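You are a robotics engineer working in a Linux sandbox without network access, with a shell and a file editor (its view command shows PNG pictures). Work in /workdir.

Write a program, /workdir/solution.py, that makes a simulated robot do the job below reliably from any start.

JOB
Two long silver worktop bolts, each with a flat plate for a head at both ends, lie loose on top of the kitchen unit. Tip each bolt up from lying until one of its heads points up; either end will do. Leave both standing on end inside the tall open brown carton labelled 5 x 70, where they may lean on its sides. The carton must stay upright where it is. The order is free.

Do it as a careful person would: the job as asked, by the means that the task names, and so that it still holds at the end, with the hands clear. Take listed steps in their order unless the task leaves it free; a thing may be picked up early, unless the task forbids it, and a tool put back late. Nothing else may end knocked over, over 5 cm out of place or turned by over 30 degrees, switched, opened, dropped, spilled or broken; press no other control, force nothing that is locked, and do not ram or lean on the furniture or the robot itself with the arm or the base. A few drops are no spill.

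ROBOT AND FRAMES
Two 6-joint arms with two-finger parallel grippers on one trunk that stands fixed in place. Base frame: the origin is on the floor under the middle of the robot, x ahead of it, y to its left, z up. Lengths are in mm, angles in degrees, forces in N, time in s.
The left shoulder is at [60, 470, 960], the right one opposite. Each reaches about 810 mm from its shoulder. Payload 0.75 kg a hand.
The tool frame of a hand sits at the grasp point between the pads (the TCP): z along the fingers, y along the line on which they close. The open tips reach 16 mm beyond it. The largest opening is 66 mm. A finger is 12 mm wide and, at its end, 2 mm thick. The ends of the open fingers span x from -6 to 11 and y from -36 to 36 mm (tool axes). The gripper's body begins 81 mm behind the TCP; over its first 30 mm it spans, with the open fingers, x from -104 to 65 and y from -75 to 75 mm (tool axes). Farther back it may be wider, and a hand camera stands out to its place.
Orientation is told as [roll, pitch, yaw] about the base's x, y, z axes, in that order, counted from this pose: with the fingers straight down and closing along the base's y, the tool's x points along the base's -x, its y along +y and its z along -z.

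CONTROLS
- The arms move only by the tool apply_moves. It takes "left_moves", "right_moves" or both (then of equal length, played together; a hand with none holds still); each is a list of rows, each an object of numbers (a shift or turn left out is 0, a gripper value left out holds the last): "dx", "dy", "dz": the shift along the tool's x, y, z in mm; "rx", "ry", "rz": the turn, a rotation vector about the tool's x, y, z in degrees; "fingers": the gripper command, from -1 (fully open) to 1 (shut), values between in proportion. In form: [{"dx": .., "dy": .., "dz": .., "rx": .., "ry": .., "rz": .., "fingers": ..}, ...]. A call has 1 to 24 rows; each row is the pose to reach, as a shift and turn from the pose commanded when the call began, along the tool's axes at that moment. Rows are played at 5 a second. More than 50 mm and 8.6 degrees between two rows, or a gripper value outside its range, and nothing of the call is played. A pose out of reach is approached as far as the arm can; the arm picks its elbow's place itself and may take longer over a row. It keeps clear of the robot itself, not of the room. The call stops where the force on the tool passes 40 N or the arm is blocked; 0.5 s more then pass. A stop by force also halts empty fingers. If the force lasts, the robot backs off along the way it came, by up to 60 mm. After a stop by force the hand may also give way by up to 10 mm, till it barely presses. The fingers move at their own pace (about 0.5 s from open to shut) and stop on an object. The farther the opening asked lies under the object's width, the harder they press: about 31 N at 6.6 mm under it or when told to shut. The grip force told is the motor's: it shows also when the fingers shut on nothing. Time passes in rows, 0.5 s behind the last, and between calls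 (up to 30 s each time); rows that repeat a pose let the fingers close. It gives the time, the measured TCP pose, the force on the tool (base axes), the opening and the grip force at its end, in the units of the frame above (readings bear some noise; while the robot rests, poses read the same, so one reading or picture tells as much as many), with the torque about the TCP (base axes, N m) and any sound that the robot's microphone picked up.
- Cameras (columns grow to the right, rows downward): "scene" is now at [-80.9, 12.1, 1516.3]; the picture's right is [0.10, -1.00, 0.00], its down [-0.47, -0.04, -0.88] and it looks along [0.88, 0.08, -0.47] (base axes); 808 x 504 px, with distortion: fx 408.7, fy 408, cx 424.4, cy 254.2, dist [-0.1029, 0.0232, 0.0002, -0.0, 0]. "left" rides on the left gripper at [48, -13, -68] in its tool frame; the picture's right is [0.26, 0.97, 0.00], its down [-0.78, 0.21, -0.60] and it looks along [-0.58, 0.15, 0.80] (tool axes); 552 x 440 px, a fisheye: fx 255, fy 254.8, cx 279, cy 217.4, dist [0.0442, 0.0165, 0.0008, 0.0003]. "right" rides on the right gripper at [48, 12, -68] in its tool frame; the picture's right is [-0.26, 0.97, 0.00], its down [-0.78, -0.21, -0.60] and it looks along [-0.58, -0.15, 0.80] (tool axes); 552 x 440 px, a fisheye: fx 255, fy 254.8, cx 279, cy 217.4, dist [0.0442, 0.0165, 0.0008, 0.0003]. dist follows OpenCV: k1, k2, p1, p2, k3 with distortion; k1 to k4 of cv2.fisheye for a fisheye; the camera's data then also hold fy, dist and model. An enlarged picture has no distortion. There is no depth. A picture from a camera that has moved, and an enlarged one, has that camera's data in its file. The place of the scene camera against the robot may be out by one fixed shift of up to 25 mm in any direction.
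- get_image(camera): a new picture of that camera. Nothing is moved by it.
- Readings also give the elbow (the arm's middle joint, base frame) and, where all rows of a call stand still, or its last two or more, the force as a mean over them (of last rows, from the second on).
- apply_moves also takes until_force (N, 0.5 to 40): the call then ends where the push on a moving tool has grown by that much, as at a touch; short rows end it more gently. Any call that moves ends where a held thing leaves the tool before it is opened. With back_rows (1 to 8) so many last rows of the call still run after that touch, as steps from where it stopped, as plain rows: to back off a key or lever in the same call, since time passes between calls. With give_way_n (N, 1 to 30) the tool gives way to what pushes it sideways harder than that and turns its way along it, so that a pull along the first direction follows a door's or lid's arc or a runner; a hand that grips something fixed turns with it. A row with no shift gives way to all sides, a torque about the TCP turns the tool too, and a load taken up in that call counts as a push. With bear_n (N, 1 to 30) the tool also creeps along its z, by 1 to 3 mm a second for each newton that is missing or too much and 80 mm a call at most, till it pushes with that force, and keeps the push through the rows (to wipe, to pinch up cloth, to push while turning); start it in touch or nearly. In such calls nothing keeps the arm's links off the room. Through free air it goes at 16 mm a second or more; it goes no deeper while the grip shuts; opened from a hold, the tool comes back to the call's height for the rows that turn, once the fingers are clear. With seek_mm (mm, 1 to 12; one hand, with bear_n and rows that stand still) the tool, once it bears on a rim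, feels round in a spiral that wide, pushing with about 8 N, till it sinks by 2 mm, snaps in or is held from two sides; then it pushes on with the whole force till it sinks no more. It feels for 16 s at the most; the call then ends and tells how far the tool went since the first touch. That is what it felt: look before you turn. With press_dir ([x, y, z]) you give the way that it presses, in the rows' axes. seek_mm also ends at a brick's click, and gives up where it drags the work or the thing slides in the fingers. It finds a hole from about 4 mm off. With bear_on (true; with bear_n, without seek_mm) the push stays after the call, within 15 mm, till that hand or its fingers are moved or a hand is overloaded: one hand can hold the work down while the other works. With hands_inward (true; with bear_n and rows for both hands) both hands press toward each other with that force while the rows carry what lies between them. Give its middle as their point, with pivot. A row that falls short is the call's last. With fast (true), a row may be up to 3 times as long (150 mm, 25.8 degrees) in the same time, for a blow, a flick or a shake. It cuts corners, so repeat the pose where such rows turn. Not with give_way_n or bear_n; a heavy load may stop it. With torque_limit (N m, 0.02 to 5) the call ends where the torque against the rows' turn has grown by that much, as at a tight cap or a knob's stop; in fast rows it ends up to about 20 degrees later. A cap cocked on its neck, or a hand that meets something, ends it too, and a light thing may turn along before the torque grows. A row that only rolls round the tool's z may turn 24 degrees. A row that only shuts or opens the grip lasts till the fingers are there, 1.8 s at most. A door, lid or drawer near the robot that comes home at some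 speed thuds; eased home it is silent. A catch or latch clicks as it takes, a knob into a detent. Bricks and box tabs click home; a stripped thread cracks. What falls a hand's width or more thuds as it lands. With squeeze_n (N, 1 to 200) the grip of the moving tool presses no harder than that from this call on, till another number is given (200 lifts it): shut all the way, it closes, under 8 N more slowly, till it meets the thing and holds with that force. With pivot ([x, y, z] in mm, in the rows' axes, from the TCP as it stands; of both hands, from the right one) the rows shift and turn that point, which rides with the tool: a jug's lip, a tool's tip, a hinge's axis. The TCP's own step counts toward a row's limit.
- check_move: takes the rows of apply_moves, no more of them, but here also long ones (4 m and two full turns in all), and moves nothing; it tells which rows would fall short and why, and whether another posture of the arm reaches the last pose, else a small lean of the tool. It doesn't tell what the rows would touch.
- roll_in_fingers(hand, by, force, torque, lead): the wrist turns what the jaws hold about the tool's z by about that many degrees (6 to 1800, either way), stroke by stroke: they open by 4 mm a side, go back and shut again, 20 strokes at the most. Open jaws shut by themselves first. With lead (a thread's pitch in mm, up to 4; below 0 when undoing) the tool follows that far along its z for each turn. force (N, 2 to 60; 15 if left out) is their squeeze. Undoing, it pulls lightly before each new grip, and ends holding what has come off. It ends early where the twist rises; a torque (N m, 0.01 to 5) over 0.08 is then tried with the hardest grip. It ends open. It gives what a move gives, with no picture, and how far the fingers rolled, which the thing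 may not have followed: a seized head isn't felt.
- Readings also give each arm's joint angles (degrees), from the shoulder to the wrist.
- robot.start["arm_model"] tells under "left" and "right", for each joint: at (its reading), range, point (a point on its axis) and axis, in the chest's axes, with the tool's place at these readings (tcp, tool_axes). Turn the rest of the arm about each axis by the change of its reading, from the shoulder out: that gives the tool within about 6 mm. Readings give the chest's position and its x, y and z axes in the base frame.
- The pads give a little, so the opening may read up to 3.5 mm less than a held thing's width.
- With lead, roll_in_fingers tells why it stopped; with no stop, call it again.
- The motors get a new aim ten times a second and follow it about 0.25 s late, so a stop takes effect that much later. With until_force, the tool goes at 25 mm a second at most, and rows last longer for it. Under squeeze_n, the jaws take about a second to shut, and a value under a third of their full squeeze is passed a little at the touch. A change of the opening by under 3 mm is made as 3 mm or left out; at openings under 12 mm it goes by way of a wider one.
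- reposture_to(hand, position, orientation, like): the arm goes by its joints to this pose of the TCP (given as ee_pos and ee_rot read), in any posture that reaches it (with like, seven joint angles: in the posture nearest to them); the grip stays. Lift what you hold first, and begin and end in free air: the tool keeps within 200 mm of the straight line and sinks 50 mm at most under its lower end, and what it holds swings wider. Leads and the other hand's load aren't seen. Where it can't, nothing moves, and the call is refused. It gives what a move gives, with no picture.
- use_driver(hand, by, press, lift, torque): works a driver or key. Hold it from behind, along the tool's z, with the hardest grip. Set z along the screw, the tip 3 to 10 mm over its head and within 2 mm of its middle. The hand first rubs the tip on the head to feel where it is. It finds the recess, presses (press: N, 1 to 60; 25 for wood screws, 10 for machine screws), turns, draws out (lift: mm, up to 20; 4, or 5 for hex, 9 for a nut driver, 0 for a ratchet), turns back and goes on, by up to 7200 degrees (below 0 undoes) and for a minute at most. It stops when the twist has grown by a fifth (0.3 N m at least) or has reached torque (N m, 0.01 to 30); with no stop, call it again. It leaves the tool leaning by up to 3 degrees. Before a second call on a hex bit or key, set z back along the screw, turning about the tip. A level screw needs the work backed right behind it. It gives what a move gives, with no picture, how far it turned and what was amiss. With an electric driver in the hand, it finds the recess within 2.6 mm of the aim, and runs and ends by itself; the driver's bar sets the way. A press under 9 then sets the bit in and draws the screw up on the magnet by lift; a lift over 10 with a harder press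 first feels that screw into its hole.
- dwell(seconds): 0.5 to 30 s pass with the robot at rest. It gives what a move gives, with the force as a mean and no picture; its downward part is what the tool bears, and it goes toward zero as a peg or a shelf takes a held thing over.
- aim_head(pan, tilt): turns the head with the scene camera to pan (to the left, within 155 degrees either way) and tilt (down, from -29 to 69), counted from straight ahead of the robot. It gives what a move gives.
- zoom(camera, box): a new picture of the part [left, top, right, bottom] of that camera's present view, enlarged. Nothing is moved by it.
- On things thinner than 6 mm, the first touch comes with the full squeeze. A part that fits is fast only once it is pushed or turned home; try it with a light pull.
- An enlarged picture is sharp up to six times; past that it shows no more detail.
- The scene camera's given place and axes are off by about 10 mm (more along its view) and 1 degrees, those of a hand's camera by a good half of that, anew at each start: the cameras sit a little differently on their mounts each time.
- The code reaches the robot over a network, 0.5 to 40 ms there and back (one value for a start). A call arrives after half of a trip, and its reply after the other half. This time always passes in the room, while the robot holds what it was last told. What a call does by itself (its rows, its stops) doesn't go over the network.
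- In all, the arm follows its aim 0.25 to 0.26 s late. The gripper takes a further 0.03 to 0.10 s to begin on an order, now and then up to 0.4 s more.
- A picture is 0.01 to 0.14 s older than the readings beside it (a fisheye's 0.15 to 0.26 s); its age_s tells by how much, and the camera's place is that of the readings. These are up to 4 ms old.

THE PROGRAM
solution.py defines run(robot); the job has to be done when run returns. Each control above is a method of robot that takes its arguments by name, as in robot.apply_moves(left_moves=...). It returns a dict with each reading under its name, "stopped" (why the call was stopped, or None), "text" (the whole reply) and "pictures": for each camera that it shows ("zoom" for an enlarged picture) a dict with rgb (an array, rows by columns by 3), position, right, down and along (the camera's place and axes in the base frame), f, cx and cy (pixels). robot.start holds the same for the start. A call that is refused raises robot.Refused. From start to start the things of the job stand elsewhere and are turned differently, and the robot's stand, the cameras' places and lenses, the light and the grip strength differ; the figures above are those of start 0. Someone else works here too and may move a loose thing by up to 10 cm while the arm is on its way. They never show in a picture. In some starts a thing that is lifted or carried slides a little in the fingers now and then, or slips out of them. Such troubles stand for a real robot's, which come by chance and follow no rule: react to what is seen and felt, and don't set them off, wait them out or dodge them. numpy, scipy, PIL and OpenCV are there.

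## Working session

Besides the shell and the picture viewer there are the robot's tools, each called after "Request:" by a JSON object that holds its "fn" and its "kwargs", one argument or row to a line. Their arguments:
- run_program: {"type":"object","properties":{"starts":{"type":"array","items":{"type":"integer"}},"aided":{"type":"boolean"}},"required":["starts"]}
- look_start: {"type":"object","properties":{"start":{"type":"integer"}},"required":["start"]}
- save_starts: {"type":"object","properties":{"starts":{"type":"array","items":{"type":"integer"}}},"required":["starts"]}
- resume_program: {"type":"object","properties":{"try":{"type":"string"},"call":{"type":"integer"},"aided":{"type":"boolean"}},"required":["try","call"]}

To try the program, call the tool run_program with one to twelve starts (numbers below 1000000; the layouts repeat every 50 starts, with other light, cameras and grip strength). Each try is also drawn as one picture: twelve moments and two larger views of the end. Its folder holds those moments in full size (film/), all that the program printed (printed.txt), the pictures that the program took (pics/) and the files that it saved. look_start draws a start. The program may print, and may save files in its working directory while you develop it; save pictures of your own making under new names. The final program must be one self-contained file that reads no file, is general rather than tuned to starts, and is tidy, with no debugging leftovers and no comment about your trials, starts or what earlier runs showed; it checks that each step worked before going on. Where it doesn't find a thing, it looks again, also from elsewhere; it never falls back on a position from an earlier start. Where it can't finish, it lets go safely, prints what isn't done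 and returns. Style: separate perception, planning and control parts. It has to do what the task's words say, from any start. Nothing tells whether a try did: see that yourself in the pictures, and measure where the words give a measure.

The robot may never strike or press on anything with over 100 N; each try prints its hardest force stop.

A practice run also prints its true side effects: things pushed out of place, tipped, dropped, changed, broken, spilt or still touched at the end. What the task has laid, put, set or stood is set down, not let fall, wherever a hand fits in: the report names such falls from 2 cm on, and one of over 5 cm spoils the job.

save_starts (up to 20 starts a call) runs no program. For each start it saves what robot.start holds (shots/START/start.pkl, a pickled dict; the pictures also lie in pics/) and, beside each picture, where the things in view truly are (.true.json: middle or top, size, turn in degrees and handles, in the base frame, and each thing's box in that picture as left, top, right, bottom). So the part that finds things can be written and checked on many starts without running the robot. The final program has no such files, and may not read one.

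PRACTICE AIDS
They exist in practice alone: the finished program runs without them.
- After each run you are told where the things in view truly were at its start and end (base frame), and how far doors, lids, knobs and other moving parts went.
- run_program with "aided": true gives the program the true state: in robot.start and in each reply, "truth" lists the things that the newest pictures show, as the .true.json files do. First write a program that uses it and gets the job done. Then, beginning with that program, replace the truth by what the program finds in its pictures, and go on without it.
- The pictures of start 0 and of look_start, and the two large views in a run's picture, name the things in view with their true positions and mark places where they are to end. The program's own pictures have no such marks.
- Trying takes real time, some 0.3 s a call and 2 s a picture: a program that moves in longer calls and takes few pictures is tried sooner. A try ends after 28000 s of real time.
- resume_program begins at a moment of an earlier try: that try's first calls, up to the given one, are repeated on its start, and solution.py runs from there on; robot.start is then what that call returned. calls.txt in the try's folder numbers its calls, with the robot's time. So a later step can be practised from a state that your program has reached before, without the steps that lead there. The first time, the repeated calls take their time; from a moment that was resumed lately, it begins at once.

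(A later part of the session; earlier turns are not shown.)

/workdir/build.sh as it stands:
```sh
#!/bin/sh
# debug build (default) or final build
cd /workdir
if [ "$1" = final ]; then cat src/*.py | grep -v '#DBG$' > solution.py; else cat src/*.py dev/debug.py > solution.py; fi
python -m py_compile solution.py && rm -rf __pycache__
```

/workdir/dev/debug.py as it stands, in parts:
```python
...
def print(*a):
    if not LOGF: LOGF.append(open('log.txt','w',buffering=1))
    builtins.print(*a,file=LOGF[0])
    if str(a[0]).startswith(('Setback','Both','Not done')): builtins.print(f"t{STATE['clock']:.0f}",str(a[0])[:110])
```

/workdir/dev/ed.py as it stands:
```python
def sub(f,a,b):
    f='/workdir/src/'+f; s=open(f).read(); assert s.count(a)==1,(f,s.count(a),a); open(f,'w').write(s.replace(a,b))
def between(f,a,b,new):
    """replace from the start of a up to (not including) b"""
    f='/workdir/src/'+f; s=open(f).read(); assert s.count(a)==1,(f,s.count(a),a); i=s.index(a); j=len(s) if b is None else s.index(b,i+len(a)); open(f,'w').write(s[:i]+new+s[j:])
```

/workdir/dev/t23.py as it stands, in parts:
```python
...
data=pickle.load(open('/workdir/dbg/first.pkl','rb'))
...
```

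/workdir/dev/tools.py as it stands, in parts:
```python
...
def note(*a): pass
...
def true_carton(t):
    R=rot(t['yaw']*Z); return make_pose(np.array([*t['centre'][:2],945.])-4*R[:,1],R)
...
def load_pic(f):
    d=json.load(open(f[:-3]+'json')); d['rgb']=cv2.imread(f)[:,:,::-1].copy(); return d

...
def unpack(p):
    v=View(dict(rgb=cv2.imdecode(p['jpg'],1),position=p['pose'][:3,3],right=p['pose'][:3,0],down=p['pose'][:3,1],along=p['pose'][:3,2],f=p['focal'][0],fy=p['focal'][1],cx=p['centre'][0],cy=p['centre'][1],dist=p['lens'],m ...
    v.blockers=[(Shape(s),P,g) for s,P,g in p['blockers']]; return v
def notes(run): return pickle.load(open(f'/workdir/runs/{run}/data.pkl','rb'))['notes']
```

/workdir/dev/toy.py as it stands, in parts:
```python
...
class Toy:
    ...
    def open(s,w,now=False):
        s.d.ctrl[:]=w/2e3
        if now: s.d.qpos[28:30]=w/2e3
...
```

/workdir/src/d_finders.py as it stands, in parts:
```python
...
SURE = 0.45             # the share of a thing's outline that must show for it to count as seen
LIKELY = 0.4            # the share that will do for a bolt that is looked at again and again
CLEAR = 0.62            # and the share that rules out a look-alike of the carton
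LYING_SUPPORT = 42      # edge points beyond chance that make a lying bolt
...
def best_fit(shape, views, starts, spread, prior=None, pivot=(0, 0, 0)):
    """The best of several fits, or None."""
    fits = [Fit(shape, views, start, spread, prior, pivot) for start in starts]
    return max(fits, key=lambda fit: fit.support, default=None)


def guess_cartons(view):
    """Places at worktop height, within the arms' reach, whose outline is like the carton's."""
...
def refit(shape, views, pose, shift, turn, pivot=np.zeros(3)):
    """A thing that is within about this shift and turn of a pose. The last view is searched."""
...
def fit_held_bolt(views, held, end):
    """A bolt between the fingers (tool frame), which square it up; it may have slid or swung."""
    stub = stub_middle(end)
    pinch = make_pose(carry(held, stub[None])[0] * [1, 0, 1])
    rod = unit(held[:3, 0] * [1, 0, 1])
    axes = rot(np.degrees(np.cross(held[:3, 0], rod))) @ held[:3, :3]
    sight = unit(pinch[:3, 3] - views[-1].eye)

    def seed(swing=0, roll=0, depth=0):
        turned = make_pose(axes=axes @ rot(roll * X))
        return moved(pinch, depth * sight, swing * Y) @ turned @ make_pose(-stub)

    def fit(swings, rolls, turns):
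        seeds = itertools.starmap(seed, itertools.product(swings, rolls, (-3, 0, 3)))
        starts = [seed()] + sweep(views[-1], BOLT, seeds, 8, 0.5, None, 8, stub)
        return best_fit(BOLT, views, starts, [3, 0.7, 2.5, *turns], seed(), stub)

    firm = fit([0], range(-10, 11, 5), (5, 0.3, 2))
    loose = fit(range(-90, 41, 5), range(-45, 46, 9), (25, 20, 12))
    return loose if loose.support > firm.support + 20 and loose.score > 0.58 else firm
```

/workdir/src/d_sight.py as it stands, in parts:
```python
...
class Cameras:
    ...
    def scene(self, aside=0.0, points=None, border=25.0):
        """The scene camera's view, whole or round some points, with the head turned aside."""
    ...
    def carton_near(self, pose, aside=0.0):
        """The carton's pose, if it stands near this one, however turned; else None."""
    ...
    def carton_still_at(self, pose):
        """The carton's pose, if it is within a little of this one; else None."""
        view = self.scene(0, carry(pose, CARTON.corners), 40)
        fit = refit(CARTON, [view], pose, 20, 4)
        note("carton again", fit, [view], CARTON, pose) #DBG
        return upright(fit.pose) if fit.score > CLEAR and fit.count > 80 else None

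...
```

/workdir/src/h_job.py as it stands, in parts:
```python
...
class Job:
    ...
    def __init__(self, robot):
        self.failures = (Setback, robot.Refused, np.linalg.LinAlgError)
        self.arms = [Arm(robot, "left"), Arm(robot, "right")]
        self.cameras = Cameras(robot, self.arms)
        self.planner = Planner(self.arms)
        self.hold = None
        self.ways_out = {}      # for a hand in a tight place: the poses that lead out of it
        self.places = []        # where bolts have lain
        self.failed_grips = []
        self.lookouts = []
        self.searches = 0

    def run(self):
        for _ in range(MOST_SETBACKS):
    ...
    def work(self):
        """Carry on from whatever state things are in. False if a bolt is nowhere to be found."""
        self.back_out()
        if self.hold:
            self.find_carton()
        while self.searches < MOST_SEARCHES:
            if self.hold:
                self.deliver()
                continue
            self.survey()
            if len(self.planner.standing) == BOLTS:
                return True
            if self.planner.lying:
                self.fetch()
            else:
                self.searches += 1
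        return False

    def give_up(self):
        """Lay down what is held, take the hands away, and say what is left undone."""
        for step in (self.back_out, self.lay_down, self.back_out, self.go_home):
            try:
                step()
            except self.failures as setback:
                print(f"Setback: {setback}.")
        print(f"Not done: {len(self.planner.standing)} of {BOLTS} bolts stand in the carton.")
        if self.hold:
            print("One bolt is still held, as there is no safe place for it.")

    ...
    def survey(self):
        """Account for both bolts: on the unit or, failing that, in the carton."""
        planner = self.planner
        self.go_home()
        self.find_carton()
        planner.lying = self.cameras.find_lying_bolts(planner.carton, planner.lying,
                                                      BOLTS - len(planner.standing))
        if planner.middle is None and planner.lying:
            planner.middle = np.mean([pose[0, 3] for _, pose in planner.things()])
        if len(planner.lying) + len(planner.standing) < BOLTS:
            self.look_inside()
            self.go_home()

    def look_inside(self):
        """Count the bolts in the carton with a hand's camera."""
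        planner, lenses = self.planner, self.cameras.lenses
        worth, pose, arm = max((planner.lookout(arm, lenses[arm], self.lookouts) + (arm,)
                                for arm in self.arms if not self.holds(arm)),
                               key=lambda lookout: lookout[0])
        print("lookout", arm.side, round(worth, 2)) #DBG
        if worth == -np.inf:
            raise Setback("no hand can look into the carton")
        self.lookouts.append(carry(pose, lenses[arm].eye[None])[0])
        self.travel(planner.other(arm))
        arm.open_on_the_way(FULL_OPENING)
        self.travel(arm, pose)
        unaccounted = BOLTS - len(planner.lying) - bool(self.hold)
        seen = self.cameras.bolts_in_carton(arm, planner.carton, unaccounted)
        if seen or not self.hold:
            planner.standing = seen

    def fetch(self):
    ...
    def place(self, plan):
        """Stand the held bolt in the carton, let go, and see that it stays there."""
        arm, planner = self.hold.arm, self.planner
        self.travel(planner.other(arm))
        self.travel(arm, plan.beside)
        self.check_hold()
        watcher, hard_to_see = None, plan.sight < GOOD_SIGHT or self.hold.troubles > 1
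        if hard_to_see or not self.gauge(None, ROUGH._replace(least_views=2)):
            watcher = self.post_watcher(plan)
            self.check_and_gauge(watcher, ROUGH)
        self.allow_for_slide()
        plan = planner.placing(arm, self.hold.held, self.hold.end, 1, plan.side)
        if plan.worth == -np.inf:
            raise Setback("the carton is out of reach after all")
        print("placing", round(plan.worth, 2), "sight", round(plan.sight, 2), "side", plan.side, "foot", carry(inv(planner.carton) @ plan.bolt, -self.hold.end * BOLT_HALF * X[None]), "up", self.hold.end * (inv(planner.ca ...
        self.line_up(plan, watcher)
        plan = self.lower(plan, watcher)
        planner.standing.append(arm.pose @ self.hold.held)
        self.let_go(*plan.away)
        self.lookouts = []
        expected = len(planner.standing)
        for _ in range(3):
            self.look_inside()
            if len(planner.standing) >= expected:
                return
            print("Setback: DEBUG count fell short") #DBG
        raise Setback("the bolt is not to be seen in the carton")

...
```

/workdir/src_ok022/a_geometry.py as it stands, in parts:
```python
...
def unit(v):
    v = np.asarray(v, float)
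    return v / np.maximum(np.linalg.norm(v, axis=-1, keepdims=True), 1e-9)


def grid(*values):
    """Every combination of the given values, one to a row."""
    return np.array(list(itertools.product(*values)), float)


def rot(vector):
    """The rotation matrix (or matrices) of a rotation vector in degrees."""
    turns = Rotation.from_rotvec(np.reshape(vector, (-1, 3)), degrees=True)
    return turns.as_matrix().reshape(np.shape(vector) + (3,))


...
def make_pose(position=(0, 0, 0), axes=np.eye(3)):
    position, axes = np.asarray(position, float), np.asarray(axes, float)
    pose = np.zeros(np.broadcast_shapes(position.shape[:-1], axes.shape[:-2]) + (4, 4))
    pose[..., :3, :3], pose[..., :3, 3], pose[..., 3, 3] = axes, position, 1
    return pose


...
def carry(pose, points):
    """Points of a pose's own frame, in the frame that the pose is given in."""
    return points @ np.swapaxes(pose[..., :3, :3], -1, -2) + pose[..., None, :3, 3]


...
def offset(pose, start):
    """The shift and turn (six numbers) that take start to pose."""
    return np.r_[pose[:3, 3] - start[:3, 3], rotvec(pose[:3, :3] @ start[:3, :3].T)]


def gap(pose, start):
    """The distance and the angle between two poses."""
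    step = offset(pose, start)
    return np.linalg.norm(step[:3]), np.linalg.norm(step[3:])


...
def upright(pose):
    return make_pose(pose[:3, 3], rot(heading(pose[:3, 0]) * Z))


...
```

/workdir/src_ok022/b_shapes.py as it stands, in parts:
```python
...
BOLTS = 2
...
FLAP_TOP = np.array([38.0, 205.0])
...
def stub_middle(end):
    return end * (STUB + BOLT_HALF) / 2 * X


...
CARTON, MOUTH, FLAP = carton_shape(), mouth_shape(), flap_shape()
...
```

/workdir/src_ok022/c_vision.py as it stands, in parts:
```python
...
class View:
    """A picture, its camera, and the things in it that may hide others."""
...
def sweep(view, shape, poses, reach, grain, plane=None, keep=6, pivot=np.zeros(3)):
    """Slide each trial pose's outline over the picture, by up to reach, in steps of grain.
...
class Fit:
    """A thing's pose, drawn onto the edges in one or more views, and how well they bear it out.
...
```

```bash
cd /workdir; cd dev; time python t52.py 2>&1 | tail -62; cat ed.py; ls ../runs | tail -60 | tr '\n' ' '
```

```text
true [ 440.3 -103.6  945. ] -111.00000000000001
../runs/026_start159/pics/000_scene.png 0.8644421100616455
   [ 491.3 -137.7  965.2] 74 0.77 140 72
   [ 438.2 -117.4  943.9] -120 0.57 232 68
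   [ 554.8 -165.2  938.6] -16 0.55 232 63
   [ 542.8 -151.6  931.8] 74 0.7 140 62
   [ 538.2 -160.6  923.4] -16 0.51 232 53
   [ 489.8 -133.5  964.4] 84 0.63 140 51
../runs/026_start159/pics/002_scene.png 0.7995243072509766
   [ 554.6 -178.2  937.8] -19 0.57 232 67
   [ 440.6 -124.7  941.6] -119 0.55 232 64
   [ 448.  -127.6  937.7] -108 0.52 232 57
   [ 513.6 -151.3  943. ] 66 0.55 149 42
   [ 518.5 -149.3  939.6] 72 0.56 140 42
   [ 561.6 -243.8  914. ] 161 0.46 207 38
../runs/026_start159/pics/004_scene.png 0.8788719177246094
   [ 426.  -119.2  957.8] -105 0.6 232 74
   [ 493.5 -136.2  964.6] 75 0.74 140 67
   [ 439.2 -116.3  946.3] -120 0.56 232 66
   [ 560.7 -163.5  937.8] -15 0.55 232 64
   [ 549.3 -150.3  929.6] 75 0.7 140 62
   [ 546.6 -159.9  919.6] -14 0.5 232 52
0 [ 490.9 -136.   967.3] 75.62872780374582
 true refit [ 415.8 -113.2  966.5] -113 0.87 211 127
   [ 416.7 -113.4  965.7] -113 0.82 211 117
   [ 374.3 -103.1  990.5] -112 0.47 202 40
   [ 490.4 -135.9  966.6] 76 0.69 140 61
   [ 490.5 -134.4  966.1] 79 0.6 111 38
   [ 510.7 -140.9  952.7] 76 0.65 140 55
   [ 418.  -117.8 1007. ] 76 0.63 140 52
   [ 420.  -118.   958.5] -104 0.47 212 41
   [ 449.1 -125.6  988.2] 76 0.62 140 51
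   [ 487.2 -130.5  894.1] -114 0.45 214 36
   [ 464.9 -125.1  917.6] -114 0.52 214 51
   [ 420.3 -118.5 1036.9] 76 0.55 140 40
   [ 447.9 -131.4  931.6] 159 0.43 168 26
   [ 498.4 -148.2  975.1] -15 0.5 232 51
   [ 438.2 -118.8  951.3] -113 0.56 216 61
   [ 488.9 -131.7  976.4] 84 0.56 140 41
   [ 490.9 -136.1  993.8] 76 0.58 140 45
1 [ 489.9 -135.8  967.2] 75.70239478373739
 true refit [ 415.3 -113.2  966.7] -113 0.89 201 125
   [ 415.8 -113.4  961. ] -113 0.51 198 47
   [ 387.1 -105.9  976.8] -113 0.41 193 26
   [ 489.7 -135.8  966.4] 76 0.62 140 51
   [ 488.2 -131.6  967. ] 84 0.51 140 35
   [ 523.4 -144.2  944.3] 76 0.57 140 43
   [ 467.2 -125.6  915.4] -114 0.45 202 34
   [ 489.7 -131.9  974.9] 84 0.51 140 34
   [ 417.5 -117.8 1007.9] 76 0.61 134 47
   [ 448.4 -125.5  989. ] 76 0.57 140 43
   [ 421.4 -118.4  956.5] -102 0.35 187 12
   [ 464.5 -125.   928.7] -114 0.47 207 40
   [ 499.5 -144.5  892.7] 160 0.37 166 15
   [ 478.5 -128.4  902.9] -114 0.4 202 24
   [ 492.5 -142.   897.3] -23 0.34 206 13
   [ 505.2 -124.8  977.7] 173 0.31 143 5
   [ 488.6 -135.7  998.6] 76 0.61 113 41
def sub(f,a,b):
    f='/workdir/src/'+f; s=open(f).read(); assert s.count(a)==1,(f,s.count(a),a); open(f,'w').write(s.replace(a,b))
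def between(f,a,b,new):
    """replace from the start of a up to (not including) b"""
    f='/workdir/src/'+f; s=open(f).read(); assert s.count(a)==1,(f,s.count(a),a); i=s.index(a); j=len(s) if b is None else s.index(b,i+len(a)); open(f,'w').write(s[:i]+new+s[j:])
022_start29 022_start53 022_start60 022_start62 022_start63 022_start64 022_start65 022_start66 022_start67 022_start69 022_start70 022_start71 023_start100 023_start101 023_start102 023_start103 023_start104 023_start105 023_start106 023_start107 023_start108 023_start109 023_start110 023_start111 024_start100 024_start106 024_start107 024_start112 024_start113 024_start114 024_start115 024_start116 024_start117 024_start118 024_start119 024_start120 025_start112 025_start118 025_start121 025_start122 025_start123 025_start124 025_start125 025_start126 025_start127 025_start128 025_start129 025_start150 026_start153 026_start158 026_start159 026_start161 026_start167 026_start168 026_start169 026_start171 026_start172 026_start175 026_start177 026_start179 
real	0m7.220s
user	0m7.068s
sys	0m0.213s
```

```bash
cd /workdir/dev; cat > /tmp/e1.py <<'EOF'
from ed import *
between('d_finders.py','def guess_cartons','def refit(shape','''def guess_cartons(view):
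    """Places at worktop height, within the arms' reach, whose outline is like the carton's."""
    ways = grid((300, 440, 580), range(-450, 451, 150), (910, 940, 970), range(0, 360, 15))
    seeds = make_pose(ways[:, :3], rot(ways[:, 3:] * Z))
    fits = [Fit(CARTON, [view], pose, [40, 40, 40, 1, 1, 10], reaches=(3, 2, 1.5, 1, 1))
            for pose in sweep(view, CARTON, seeds, 85, 3.5, Z, 32)]
    return [fit.pose for fit in sorted(fits, key=lambda fit: -fit.support)]


def fit_carton(view, place):
    """The upright carton near this place, however it is turned; or None.

    The flap and the wall under it look alike from either side, so both ways are tried.
    """
    sight = unit(place + 70 * Z - view.eye)
    ways = grid(range(-120, 81, 20), range(0, 360, 6))
    seeds = make_pose(place + ways[:, :1] * sight, rot(ways[:, 1:] * Z))
    fit = best_fit(CARTON, [view], sweep(view, CARTON, seeds, 90, 1.8, None, 16),
                   [40, 40, 40, 1, 1, 10])
    if not fit:
        return None
    back_to_front = fit.pose @ make_pose(2 * FLAP_TOP[0] * Y, rot(180 * Z))
    other = refit(CARTON, [view], back_to_front, 20, 9, FLAP_TOP @ [Y, Z])
    return max((refit(CARTON, [view], way.pose, 12, 3) for way in (fit, other) if way),
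               key=lambda fit: fit.support)


''')
between('d_sight.py','    def carton_near','    def carton_still_at','''    def carton_near(self, pose):
        """The carton's pose, if it stands near this one, however turned; else None."""
        for _ in range(2):
            view = self.scene(0, carry(pose, CARTON.corners), 70)
            fit = fit_carton(view, pose[:3, 3])
            note("carton", fit, [view], CARTON) #DBG
            if not fit or fit.score < SURE:
                return None
            pose = upright(fit.pose)
        return self.carton_still_at(pose)

''')
EOF
PYTHONPATH=. python /tmp/e1.py
sed -i 's/for way in (fit, other) if way),/for way in (fit, other)),/' ../src/d_finders.py
cat > t53.py <<'EOF'
from tools import *
import os
ds=sorted(glob.glob('/workdir/runs/02[1-6]_start*'))[int(sys.argv[1])::2]
for d in ds:
    D=pickle.load(open(d+'/data.pkl','rb')); N=D['notes']; T=true_carton([t for t in D['truth'] if 'box' in t['name']][0])
    p=sorted(glob.glob(d+'/pics/*scene.png'))[0]; v=View(load_pic(p)); t0=time.time()
    G=guess_cartons(v); good=[k for k,g in enumerate(G) if gap(g,T)[0]<60 and gap(g,T)[1]<12]
    t1=time.time(); x=[n for n in N if n['tag']=='carton'][0]; v=unpack(x['views'][0])
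    f=fit_carton(v,G[0][:3,3]); t2=time.time()
    b=refit(CARTON,[v],f.pose@make_pose(2 * FLAP_TOP[0] * Y, rot(180 * Z)),20,9,FLAP_TOP@[Y,Z])
    print(os.path.basename(d),'good ranks',good[:3],f'{t1-t0:.1f}s fit {f.score:.2f} n{f.count} s{f.support:.0f} twin {b.score:.2f} s{b.support:.0f}',offset(f.pose,T),f'{t2-t1:.1f}s', 'again',[round(n['score'],2) for n in N if n['tag']=='carton again'],flush=True)
EOF
(python t53.py 0 > /tmp/o0.txt 2>&1 &  python t53.py 1 > /tmp/o1.txt 2>&1; wait); cat /tmp/o0.txt /tmp/o1.txt | sort
```

```text
021_start11 good ranks [0, 1, 2] 1.7s fit 0.83 n183 s106 twin 0.26 s-9 [-11.4  11.5 -15.8   0.4   0.8  -0.4] 3.2s again [np.float64(0.86), np.float64(0.85)]
021_start29 good ranks [0, 1, 20] 1.7s fit 0.78 n154 s82 twin 0.22 s-17 [  6.1 -12.1  -3.    0.   -0.1   0.2] 3.2s again [np.float64(0.8), np.float64(0.83), np.float64(0.84), np.float64(0.84), np.float64(0.83), np.float64(0.8), np.float64(0.8)]
021_start53 good ranks [0, 1, 2] 1.7s fit 0.80 n182 s99 twin 0.23 s-15 [ 21.8 -18.4 -16.3  -0.4   0.   -0.2] 3.5s again [np.float64(0.82), np.float64(0.82), np.float64(0.82), np.float64(0.85), np.float64(0.85), np.float64(0.85), np.float64(0.85), np.float64(0.85), np.float64(0.85), np.float64(0.85)]
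021_start54 good ranks [0, 1, 2] 1.7s fit 0.86 n232 s139 twin 0.39 s16 [29.2 -5.2  3.7 -0.1 -1.6  0.1] 3.2s again [np.float64(0.87), np.float64(0.87)]
021_start55 good ranks [0, 1, 2] 1.6s fit 0.84 n232 s133 twin 0.38 s15 [ -6.1 -20.5   6.   -0.4  -0.7  -0.6] 3.3s again [np.float64(0.83), np.float64(0.82)]
021_start56 good ranks [0, 1, 8] 1.8s fit 0.86 n159 s98 twin 0.24 s-11 [-11.1 -13.5   2.2  -0.6  -0.3   1. ] 3.6s again [np.float64(0.86), np.float64(0.86)]
022_start29 good ranks [0, 1, 20] 1.8s fit 0.79 n154 s84 twin 0.22 s-17 [  6.2 -12.1  -3.2   0.1  -0.1   0.1] 3.7s again [np.float64(0.8), np.float64(0.8), np.float64(0.81), np.float64(0.8)]
022_start53 good ranks [0, 1, 2] 1.8s fit 0.80 n182 s99 twin 0.23 s-15 [ 21.6 -18.4 -16.1  -0.4   0.   -0.3] 3.8s again [np.float64(0.82), np.float64(0.82), np.float64(0.81)]
022_start60 good ranks [0, 1, 2] 1.9s fit 0.85 n174 s104 twin 0.29 s-1 [  1.1  17.9 -19.1   1.   -0.    0.1] 3.7s again [np.float64(0.88), np.float64(0.88), np.float64(0.87), np.float64(0.85), np.float64(0.88)]
022_start62 good ranks [0, 1, 2] 1.8s fit 0.81 n176 s98 twin 0.26 s-9 [-13.1  -7.6   2.5  -0.3  -0.1   1.1] 3.6s again [np.float64(0.81), np.float64(0.81)]
022_start63 good ranks [0, 1, 2] 1.8s fit 0.83 n232 s132 twin 0.39 s17 [-3.1  9.9 -0.5  0.5  1.   0.7] 3.5s again [np.float64(0.84), np.float64(0.83), np.float64(0.83)]
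022_start64 good ranks [0, 1, 18] 1.7s fit 0.82 n156 s89 twin 0.24 s-12 [ -0.9 -14.    3.2  -0.4   0.5   0.1] 3.6s again [np.float64(0.83), np.float64(0.82)]
022_start65 good ranks [0, 1, 2] 1.8s fit 0.87 n232 s140 twin 0.39 s17 [-7.7 13.9 -1.5  0.6  1.2 -0.5] 3.6s again [np.float64(0.87), np.float64(0.87)]
022_start66 good ranks [1, 3, 4] 1.6s fit 0.86 n232 s138 twin 0.77 s73 [-14.4  30.3 -13.3   1.3  -0.1   0.5] 3.6s again [np.float64(0.84), np.float64(0.85)]
022_start67 good ranks [0, 1, 2] 1.9s fit 0.82 n232 s128 twin 0.24 s-10 [ -1.7 -17.9  -4.5   0.1   0.1  -0.8] 3.7s again [np.float64(0.84), np.float64(0.84), np.float64(0.83), np.float64(0.83), np.float64(0.83), np.float64(0.85), np.float64(0.84)]
022_start69 good ranks [0, 1, 2] 1.8s fit 0.82 n232 s130 twin 0.28 s-1 [28.7 -2.2  1.  -0.4 -1.   1.3] 3.7s again [np.float64(0.83), np.float64(0.84)]
022_start70 good ranks [0, 1, 2] 1.8s fit 0.85 n232 s136 twin 0.75 s70 [-17.2 -20.  -14.3  -0.2   0.8  -0.3] 3.6s again [np.float64(0.85), np.float64(0.85)]
022_start71 good ranks [0, 1, 2] 2.0s fit 0.81 n232 s126 twin 0.30 s3 [  4.3 -28.1   9.6  -0.6  -1.   -0.9] 3.6s again [np.float64(0.82), np.float64(0.82), np.float64(0.81)]
023_start100 good ranks [0, 1, 2] 1.9s fit 0.81 n164 s92 twin 0.19 s-26 [-22.2  11.6   0.6   1.9  -0.4  -1.4] 4.0s again [np.float64(0.84), np.float64(0.84), np.float64(0.84), np.float64(0.84), np.float64(0.84), np.float64(0.84), np.float64(0.81), np.float64(0.83), np.float64(0.83), np.float64(0.83), np.float64(0.83)]
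023_start101 good ranks [0, 1, 2] 2.0s fit 0.84 n232 s134 twin 0.36 s13 [  4.8 -28.9 -11.6  -0.4  -0.5   0.2] 3.8s again [np.float64(0.85), np.float64(0.85), np.float64(0.86), np.float64(0.85)]
023_start102 good ranks [0, 1, 2] 2.1s fit 0.84 n232 s133 twin 0.31 s4 [8.5 9.3 2.8 0.  0.5 0.4] 3.8s again [np.float64(0.84), np.float64(0.84), np.float64(0.83)]
023_start103 good ranks [0, 1, 2] 1.9s fit 0.82 n182 s104 twin 0.18 s-27 [-8.8 -8.6  8.3  0.5 -0.6 -0.1] 4.0s again [np.float64(0.83), np.float64(0.83)]
023_start104 good ranks [0, 2, 4] 1.8s fit 0.86 n232 s139 twin 0.41 s21 [ 10.5 -34.8   3.3  -0.1  -0.2  -1.7] 3.3s again [np.float64(0.87), np.float64(0.87), np.float64(0.87)]
023_start105 good ranks [0, 1, 2] 2.0s fit 0.85 n232 s136 twin 0.37 s15 [ 0.2 12.5  8.9 -0.7 -0.3  0.6] 3.4s again [np.float64(0.84), np.float64(0.84), np.float64(0.83)]
023_start106 good ranks [0, 6, 18] 1.9s fit 0.86 n158 s98 twin 0.26 s-7 [-26.7 -11.2  -2.3  -0.7   0.2   0.4] 3.4s again [np.float64(0.84), np.float64(0.87), np.float64(0.83), np.float64(0.87), np.float64(0.86)]
023_start107 good ranks [0, 1, 2] 1.7s fit 0.82 n140 s81 twin 0.37 s18 [-4.8 -3.2 -1.1  0.8 -0.7 -2.3] 3.2s again [np.float64(0.85), np.float64(0.84), np.float64(0.84), np.float64(0.84), np.float64(0.84), np.float64(0.85)]
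023_start108 good ranks [0, 1, 2] 1.7s fit 0.87 n214 s132 twin 0.70 s63 [-13.9  -4.5 -10.6   0.1   0.8  -1.1] 3.1s again [np.float64(0.87), np.float64(0.88), np.float64(0.86)]
023_start109 good ranks [0, 1, 5] 1.5s fit 0.86 n232 s138 twin 0.69 s61 [ 22.9 -14.   -4.4  -0.   -0.4  -0.6] 3.1s again [np.float64(0.86), np.float64(0.87)]
023_start110 good ranks [0, 1, 2] 1.6s fit 0.85 n174 s104 twin 0.26 s-9 [-4.9 16.2  0.3  0.6  0.4 -0.1] 3.3s again [np.float64(0.87), np.float64(0.86), np.float64(0.85)]
023_start111 good ranks [0, 1, 3] 1.8s fit 0.83 n183 s104 twin 0.27 s-5 [-23.3  16.7  11.8   0.   -0.2   0.4] 3.3s again [np.float64(0.83), np.float64(0.84)]
024_start100 good ranks [0, 1, 2] 1.6s fit 0.81 n164 s92 twin 0.20 s-24 [-22.   11.7   0.5   1.9  -0.4  -1.4] 3.3s again [np.float64(0.84), np.float64(0.84), np.float64(0.83), np.float64(0.83)]
024_start106 good ranks [0, 6, 18] 1.8s fit 0.86 n164 s100 twin 0.26 s-8 [-26.9 -11.4  -1.8  -0.8   0.1   0.4] 3.3s again [np.float64(0.85), np.float64(0.88), np.float64(0.86)]
024_start107 good ranks [0, 1, 2] 1.7s fit 0.82 n140 s81 twin 0.37 s19 [-5.1 -3.1 -0.8  0.8 -0.6 -2.3] 3.0s again [np.float64(0.84), np.float64(0.84), np.float64(0.84), np.float64(0.85)]
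024_start112 good ranks [0, 1, 2] 1.7s fit 0.81 n177 s99 twin 0.23 s-17 [-13.8  -6.8   7.9  -1.    0.4  -0.2] 3.0s again [np.float64(0.85), np.float64(0.85), np.float64(0.84), np.float64(0.87), np.float64(0.86), np.float64(0.86), np.float64(0.86), np.float64(0.86), np.float64(0.85), np.float64(0.86)]
024_start113 good ranks [0, 1, 10] 1.7s fit 0.86 n232 s140 twin 0.44 s25 [-4.4 19.9 -0.5  0.1  0.2  0.8] 2.9s again [np.float64(0.86), np.float64(0.87)]
024_start114 good ranks [0, 1, 17] 1.5s fit 0.86 n156 s95 twin 0.29 s0 [-23.5   9.    0.1   0.3   0.3  -0.1] 3.0s again [np.float64(0.84), np.float64(0.84), np.float64(0.85)]
024_start115 good ranks [0, 1, 2] 1.5s fit 0.88 n232 s142 twin 0.38 s14 [-33.1   5.9   8.3   0.2   1.7   0.9] 2.9s again [np.float64(0.87), np.float64(0.87), np.float64(0.87)]
024_start116 good ranks [0, 1, 3] 1.5s fit 0.87 n207 s126 twin 0.74 s69 [ 11.1  -7.5 -29.5   0.6   0.3  -0.7] 2.9s again [np.float64(0.87), np.float64(0.87), np.float64(0.86)]
024_start117 good ranks [0, 1, 2] 1.5s fit 0.76 n232 s114 twin 0.25 s-8 [-20.4   4.3  -7.8  -0.3   0.7  -0.3] 3.1s again [np.float64(0.78), np.float64(0.78), np.float64(0.78)]
024_start118 good ranks [0, 1, 2] 1.7s fit 0.86 n181 s110 twin 0.19 s-25 [-19.5   8.3  -2.4   0.4  -0.6   0.8] 3.2s again [np.float64(0.85), np.float64(0.85), np.float64(0.85), np.float64(0.85), np.float64(0.84)]
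024_start119 good ranks [0, 1, 2] 1.7s fit 0.84 n232 s133 twin 0.32 s6 [ -5.4  14.7 -16.6   0.6   0.4   0.9] 3.0s again [np.float64(0.84), np.float64(0.83)]
024_start120 good ranks [0, 2, 5] 1.7s fit 0.84 n232 s134 twin 0.69 s61 [-28.6  -7.5   8.8  -0.4  -0.2  -1.3] 3.1s again [np.float64(0.84), np.float64(0.82)]
025_start112 good ranks [0, 1, 2] 1.7s fit 0.82 n177 s100 twin 0.22 s-19 [-13.9  -6.7   7.9  -1.    0.4  -0.2] 3.3s again [np.float64(0.86), np.float64(0.86), np.float64(0.86), np.float64(0.86)]
025_start118 good ranks [0, 1, 2] 1.7s fit 0.85 n181 s109 twin 0.18 s-27 [-19.6   8.2  -2.3   0.4  -0.5   0.8] 3.1s again [np.float64(0.86), np.float64(0.86), np.float64(0.85)]
025_start121 good ranks [0, 1, 2] 1.7s fit 0.83 n232 s130 twin 0.29 s1 [15.5  1.   1.9  0.5  0.1 -0.4] 3.0s again [np.float64(0.83), np.float64(0.83), np.float64(0.83), np.float64(0.83), np.float64(0.82), np.float64(0.84)]
025_start122 good ranks [0, 1, 2] 1.6s fit 0.79 n232 s122 twin 0.26 s-6 [-27.9  20.8   6.6   1.1  -0.3  -0.3] 3.0s again [np.float64(0.78), np.float64(0.78), np.float64(0.79), np.float64(0.0), np.float64(0.0), np.float64(0.79)]
025_start123 good ranks [0, 1, 2] 1.5s fit 0.84 n232 s135 twin 0.41 s21 [-11.    9.9  -3.1  -0.7   0.1   0.2] 2.8s again [np.float64(0.86), np.float64(0.85)]
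025_start124 good ranks [0, 1, 3] 1.6s fit 0.88 n172 s109 twin 0.27 s-6 [-22.    4.1  -5.1  -0.9   0.3   0.7] 3.1s again [np.float64(0.89), np.float64(0.89), np.float64(0.9), np.float64(0.88)]
025_start125 good ranks [0, 1, 2] 1.4s fit 0.84 n232 s134 twin 0.23 s-12 [ -7.6 -13.1  10.1  -0.9  -0.9   0.4] 2.9s again [np.float64(0.83), np.float64(0.83), np.float64(0.83), np.float64(0.83), np.float64(0.83)]
025_start126 good ranks [0, 1, 2] 1.5s fit 0.83 n200 s115 twin 0.34 s9 [-6.4 -0.8 -4.2 -0.7  0.6  0.7] 2.9s again [np.float64(0.85), np.float64(0.85), np.float64(0.86)]
025_start127 good ranks [0, 1, 2] 1.7s fit 0.81 n232 s127 twin 0.30 s1 [-17.3   0.4  23.9  -0.   -1.4  -0.5] 3.0s again [np.float64(0.82), np.float64(0.81), np.float64(0.81)]
025_start128 good ranks [0, 1, 2] 1.5s fit 0.87 n232 s140 twin 0.73 s67 [-11.5 -11.7   9.7   0.4  -0.    0.3] 2.7s again [np.float64(0.87), np.float64(0.87), np.float64(0.85), np.float64(0.87), np.float64(0.87)]
025_start129 good ranks [0, 1, 3] 1.5s fit 0.82 n154 s88 twin 0.24 s-12 [ -7.4  -0.6 -16.4  -0.2  -0.1   0.5] 3.1s again [np.float64(0.82), np.float64(0.82)]
025_start150 good ranks [0, 1, 2] 1.5s fit 0.87 n164 s103 twin 0.23 s-15 [-28.    7.6  10.4   0.4   0.1   1.2] 2.9s again [np.float64(0.88), np.float64(0.87)]
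026_start153 good ranks [0, 1, 2] 1.6s fit 0.79 n182 s98 twin 0.18 s-28 [21.6 -7.5 -6.9  0.8 -0.6 -0.4] 3.1s again [np.float64(0.81), np.float64(0.81), np.float64(0.82), np.float64(0.81), np.float64(0.8), np.float64(0.81), np.float64(0.81), np.float64(0.82), np.float64(0.81), np.float64(0.81)]
026_start158 good ranks [0, 1, 2] 1.6s fit 0.84 n205 s119 twin 0.74 s68 [-4.5 27.7  8.3  0.8 -0.3 -0.3] 2.8s again [np.float64(0.84), np.float64(0.84)]
026_start159 good ranks [0, 1, 2] 1.6s fit 0.87 n211 s130 twin 0.70 s61 [-24.9  -9.6  22.9   0.   -0.9  -1.6] 3.0s again [np.float64(0.67), np.float64(0.67), np.float64(0.66)]
026_start161 good ranks [0, 1, 2] 1.5s fit 0.83 n183 s105 twin 0.25 s-8 [ 1.7  9.5 10.5  0.4 -0.4  0.5] 2.9s again [np.float64(0.86), np.float64(0.87), np.float64(0.85)]
026_start167 good ranks [0, 1, 2] 1.7s fit 0.83 n232 s132 twin 0.22 s-13 [11.9  8.5 -8.7  0.5  0.2 -0.2] 3.0s again [np.float64(0.84), np.float64(0.84), np.float64(0.82), np.float64(0.83)]
026_start168 good ranks [0, 1, 2] 1.6s fit 0.83 n179 s103 twin 0.17 s-29 [-7.8 -5.7 -1.2 -0.6  0.1  0.2] 3.1s again [np.float64(0.83), np.float64(0.82)]
026_start169 good ranks [0, 1, 2] 1.4s fit 0.81 n232 s127 twin 0.30 s3 [ 11.9  16.1 -24.1   0.8  -0.3   0.1] 2.8s again [np.float64(0.84), np.float64(0.84)]
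026_start171 good ranks [0, 1, 2] 1.5s fit 0.82 n232 s130 twin 0.23 s-10 [ 8.8 20.9 -7.7  0.7 -0.1 -0.3] 2.9s again [np.float64(0.83), np.float64(0.82)]
026_start172 good ranks [0, 1, 3] 1.5s fit 0.76 n232 s115 twin 0.37 s15 [ 5.2 -4.2  7.9  0.3  0.3  0.4] 3.2s again [np.float64(0.77), np.float64(0.79)]
026_start175 good ranks [0, 1, 2] 1.6s fit 0.82 n232 s128 twin 0.26 s-6 [-14.3   2.1   3.   -0.9   0.3   0.7] 3.0s again [np.float64(0.83), np.float64(0.81)]
026_start177 good ranks [0, 1, 2] 1.6s fit 0.81 n232 s127 twin 0.29 s0 [-24.1  -7.    8.4   0.8  -0.3  -1.7] 2.9s again [np.float64(0.83), np.float64(0.82), np.float64(0.82)]
026_start179 good ranks [0, 2, 3] 1.7s fit 0.81 n153 s86 twin 0.28 s-2 [19.3 -6.6 -5.7 -0.7 -0.2 -0.8] 3.0s again [np.float64(0.84), np.float64(0.84)]
```

```bash
cd /workdir/dev; cat > /tmp/e2.py <<'EOF'
from ed import *
sub('d_finders.py','CLEAR = 0.62 ','CLEAR = 0.68 ')
sub('d_finders.py','loose = fit(range(-90, 41, 5)','loose = fit(range(-35, 36, 5)')
sub('h_job.py','''        self.lookouts = []
        self.searches = 0
''','''        self.lookouts = []
        self.counted = 0        # the bolts that have been seen standing in the carton
        self.searches = 0
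''')
sub('h_job.py','''            if len(self.planner.standing) == BOLTS:
                return True''','''            if self.counted == BOLTS:
                return True''')
sub('h_job.py','''f"Not done: {len(self.planner.standing)} of {BOLTS} bolts stand in the carton."''','''f"Not done: {self.counted} of {BOLTS} bolts were seen standing in the carton."''')
sub('h_job.py','''        if len(planner.lying) + len(planner.standing) < BOLTS:''','''        if len(planner.lying) + self.counted < BOLTS:''')
sub('h_job.py','''            planner.standing = seen
''','''            planner.standing, self.counted = seen, len(seen)
''')
sub('h_job.py','''            if len(planner.standing) >= expected:''','''            if self.counted >= expected:''')
EOF
PYTHONPATH=. python /tmp/e2.py
cat > t36.py <<'EOF'
from tools import *
import os
ds=sorted(glob.glob('/workdir/runs/'+sys.argv[2]))[int(sys.argv[1])::2]
for d in ds:
    d=os.path.basename(d); out=[]
    for k,x in enumerate(notes(d)):
        if x['tag']!='in hand': continue
        held=x['prior']; end=min((1,-1),key=lambda e:np.linalg.norm(carry(held,stub_middle(e)[None])))
        t=time.time(); f=fit_held_bolt([unpack(v) for v in x['views']],held,end); g=gap(f.pose,x['pose'])
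        out.append(f'{f.score:.2f}/{f.count}'+(f' [#{k} was {x["score"]:.2f} {offset(x["pose"],held).round(1)}, now {offset(f.pose,held).round(1)}]' if g[0]>1.5 or g[1]>1.5 else ''))
    print(d,' '.join(out),f'{time.time()-t:.1f}s',flush=True)
EOF
(python t36.py 0 '02[56]_start*' > /tmp/o0.txt 2>&1 &  python t36.py 1 '02[56]_start*' > /tmp/o1.txt 2>&1; wait); cat /tmp/o0.txt /tmp/o1.txt | sort
```

```text
025_start112 0.73/155 0.77/154 0.75/141 0.69/161 0.67/149 0.70/134 0.72/137 0.70/136 1.0s
025_start118 0.77/168 0.80/159 0.67/153 0.67/154 0.78/156 0.61/156 0.77/137 0.79/149 0.79/149 1.1s
025_start121 0.73/151 0.82/138 0.74/139 0.78/157 0.65/142 0.75/162 0.73/159 0.70/158 1.0s
025_start122 0.72/167 0.70/160 0.73/160 0.72/160 0.82/147 0.66/147 0.65/145 0.60/149 0.71/155 0.69/155 0.64/161 0.73/158 0.71/158 1.1s
025_start123 0.74/158 0.72/160 0.71/160 0.80/141 0.82/141 0.79/141 1.0s
025_start124 0.75/158 0.71/144 0.72/144 0.72/144 0.73/137 0.65/135 0.81/160 0.67/146 0.72/146 0.71/147 1.2s
025_start125 0.77/157 0.80/142 0.77/143 1.0s
025_start126 0.69/158 0.71/154 0.71/154 0.82/182 0.67/182 0.75/147 0.71/147 0.75/148 1.1s
025_start127 0.74/154 0.63/154 0.63/152 0.65/141 0.73/141 0.69/141 1.1s
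025_start128 0.76/165 0.78/158 0.82/157 0.81/158 0.76/165 0.74/163 0.63/164 0.59/164 0.60/164 0.59/164 0.72/163 1.0s
025_start129 0.77/166 0.78/166 0.76/166 0.79/166 0.77/134 0.69/134 0.70/134 0.70/134 1.0s
025_start150 0.76/149 0.68/149 0.67/149 0.68/145 0.79/128 0.77/127 0.72/153 0.78/153 0.77/153 0.76/153 1.0s
026_start153 0.75/114 0.72/114 0.78/112 0.72/133 0.52/130 [#45 was 0.77 [-87.5  -2.   36.2   1.1 -85.4  -1.9], now [-0.2 -0.4  0.8  0.2 -0.  -0.1]] 0.73/122 0.73/122 0.73/122 0.71/129 0.52/128 [#65 was 0.77 [-88.   -2.7  35.4   2.6 -85.2   0.5], now [ 0.   0.  -0.8 -0.6  0.  -0.2]] 0.67/122 0.66/124 0.65/124 0.9s
026_start158 0.70/165 0.65/167 0.62/165 0.63/165 0.73/144 0.72/137 0.73/144 1.2s
026_start159 0.78/162 0.69/148 0.73/150 0.72/150 0.73/150 0.73/175 0.63/171 0.80/144 0.76/139 0.81/139 0.76/141 1.1s
026_start161 0.77/148 0.75/147 0.75/147 0.72/147 0.78/154 0.66/154 0.68/154 1.1s
026_start167 0.79/138 0.76/146 0.77/147 0.78/148 0.70/146 0.68/146 0.53/141 0.73/150 0.77/150 0.78/150 0.78/150 1.0s
026_start168 0.77/160 0.66/175 0.69/169 0.68/171 0.75/151 0.58/154 0.76/148 0.77/148 0.78/148 1.2s
026_start169 0.76/143 0.74/143 0.72/143 0.67/151 0.64/150 0.63/150 0.63/150 1.1s
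026_start171 0.67/142 0.73/141 0.68/143 0.77/143 0.80/143 0.79/143 1.1s
026_start172 0.77/166 0.68/167 0.67/165 0.81/149 0.63/149 0.66/149 0.70/151 0.68/151 0.68/151 1.1s
026_start175 0.72/137 0.71/147 0.75/145 0.72/147 0.75/147 0.76/143 0.74/143 1.0s
026_start177 0.78/163 0.62/164 0.63/166 0.77/144 0.77/145 0.80/146 1.1s
026_start179 0.72/151 0.72/150 0.72/147 0.69/149 0.74/149 0.76/148 0.75/148 1.0s
```

```bash
cd /workdir; ./build.sh; cat dev/brief.sh
```

```text
#!/bin/sh
# brief.sh run s1 s2 ...
r=$1; shift
for s in "$@"; do echo "== $s"; grep  'pick\|pinch\|Setback\|deliver\|placing\|support\|foot miss\|slipped' /workdir/runs/${r}_start$s/log.txt | cut -c1-100 | tr '\n' ';' | sed 's/pinch miss: out, up, aside/pm/g; s/foot miss/fm/g; s/  */ /g; s/pick/\npick/g; s/\[ /[/g; s/ \]/]/g'; echo; done
```

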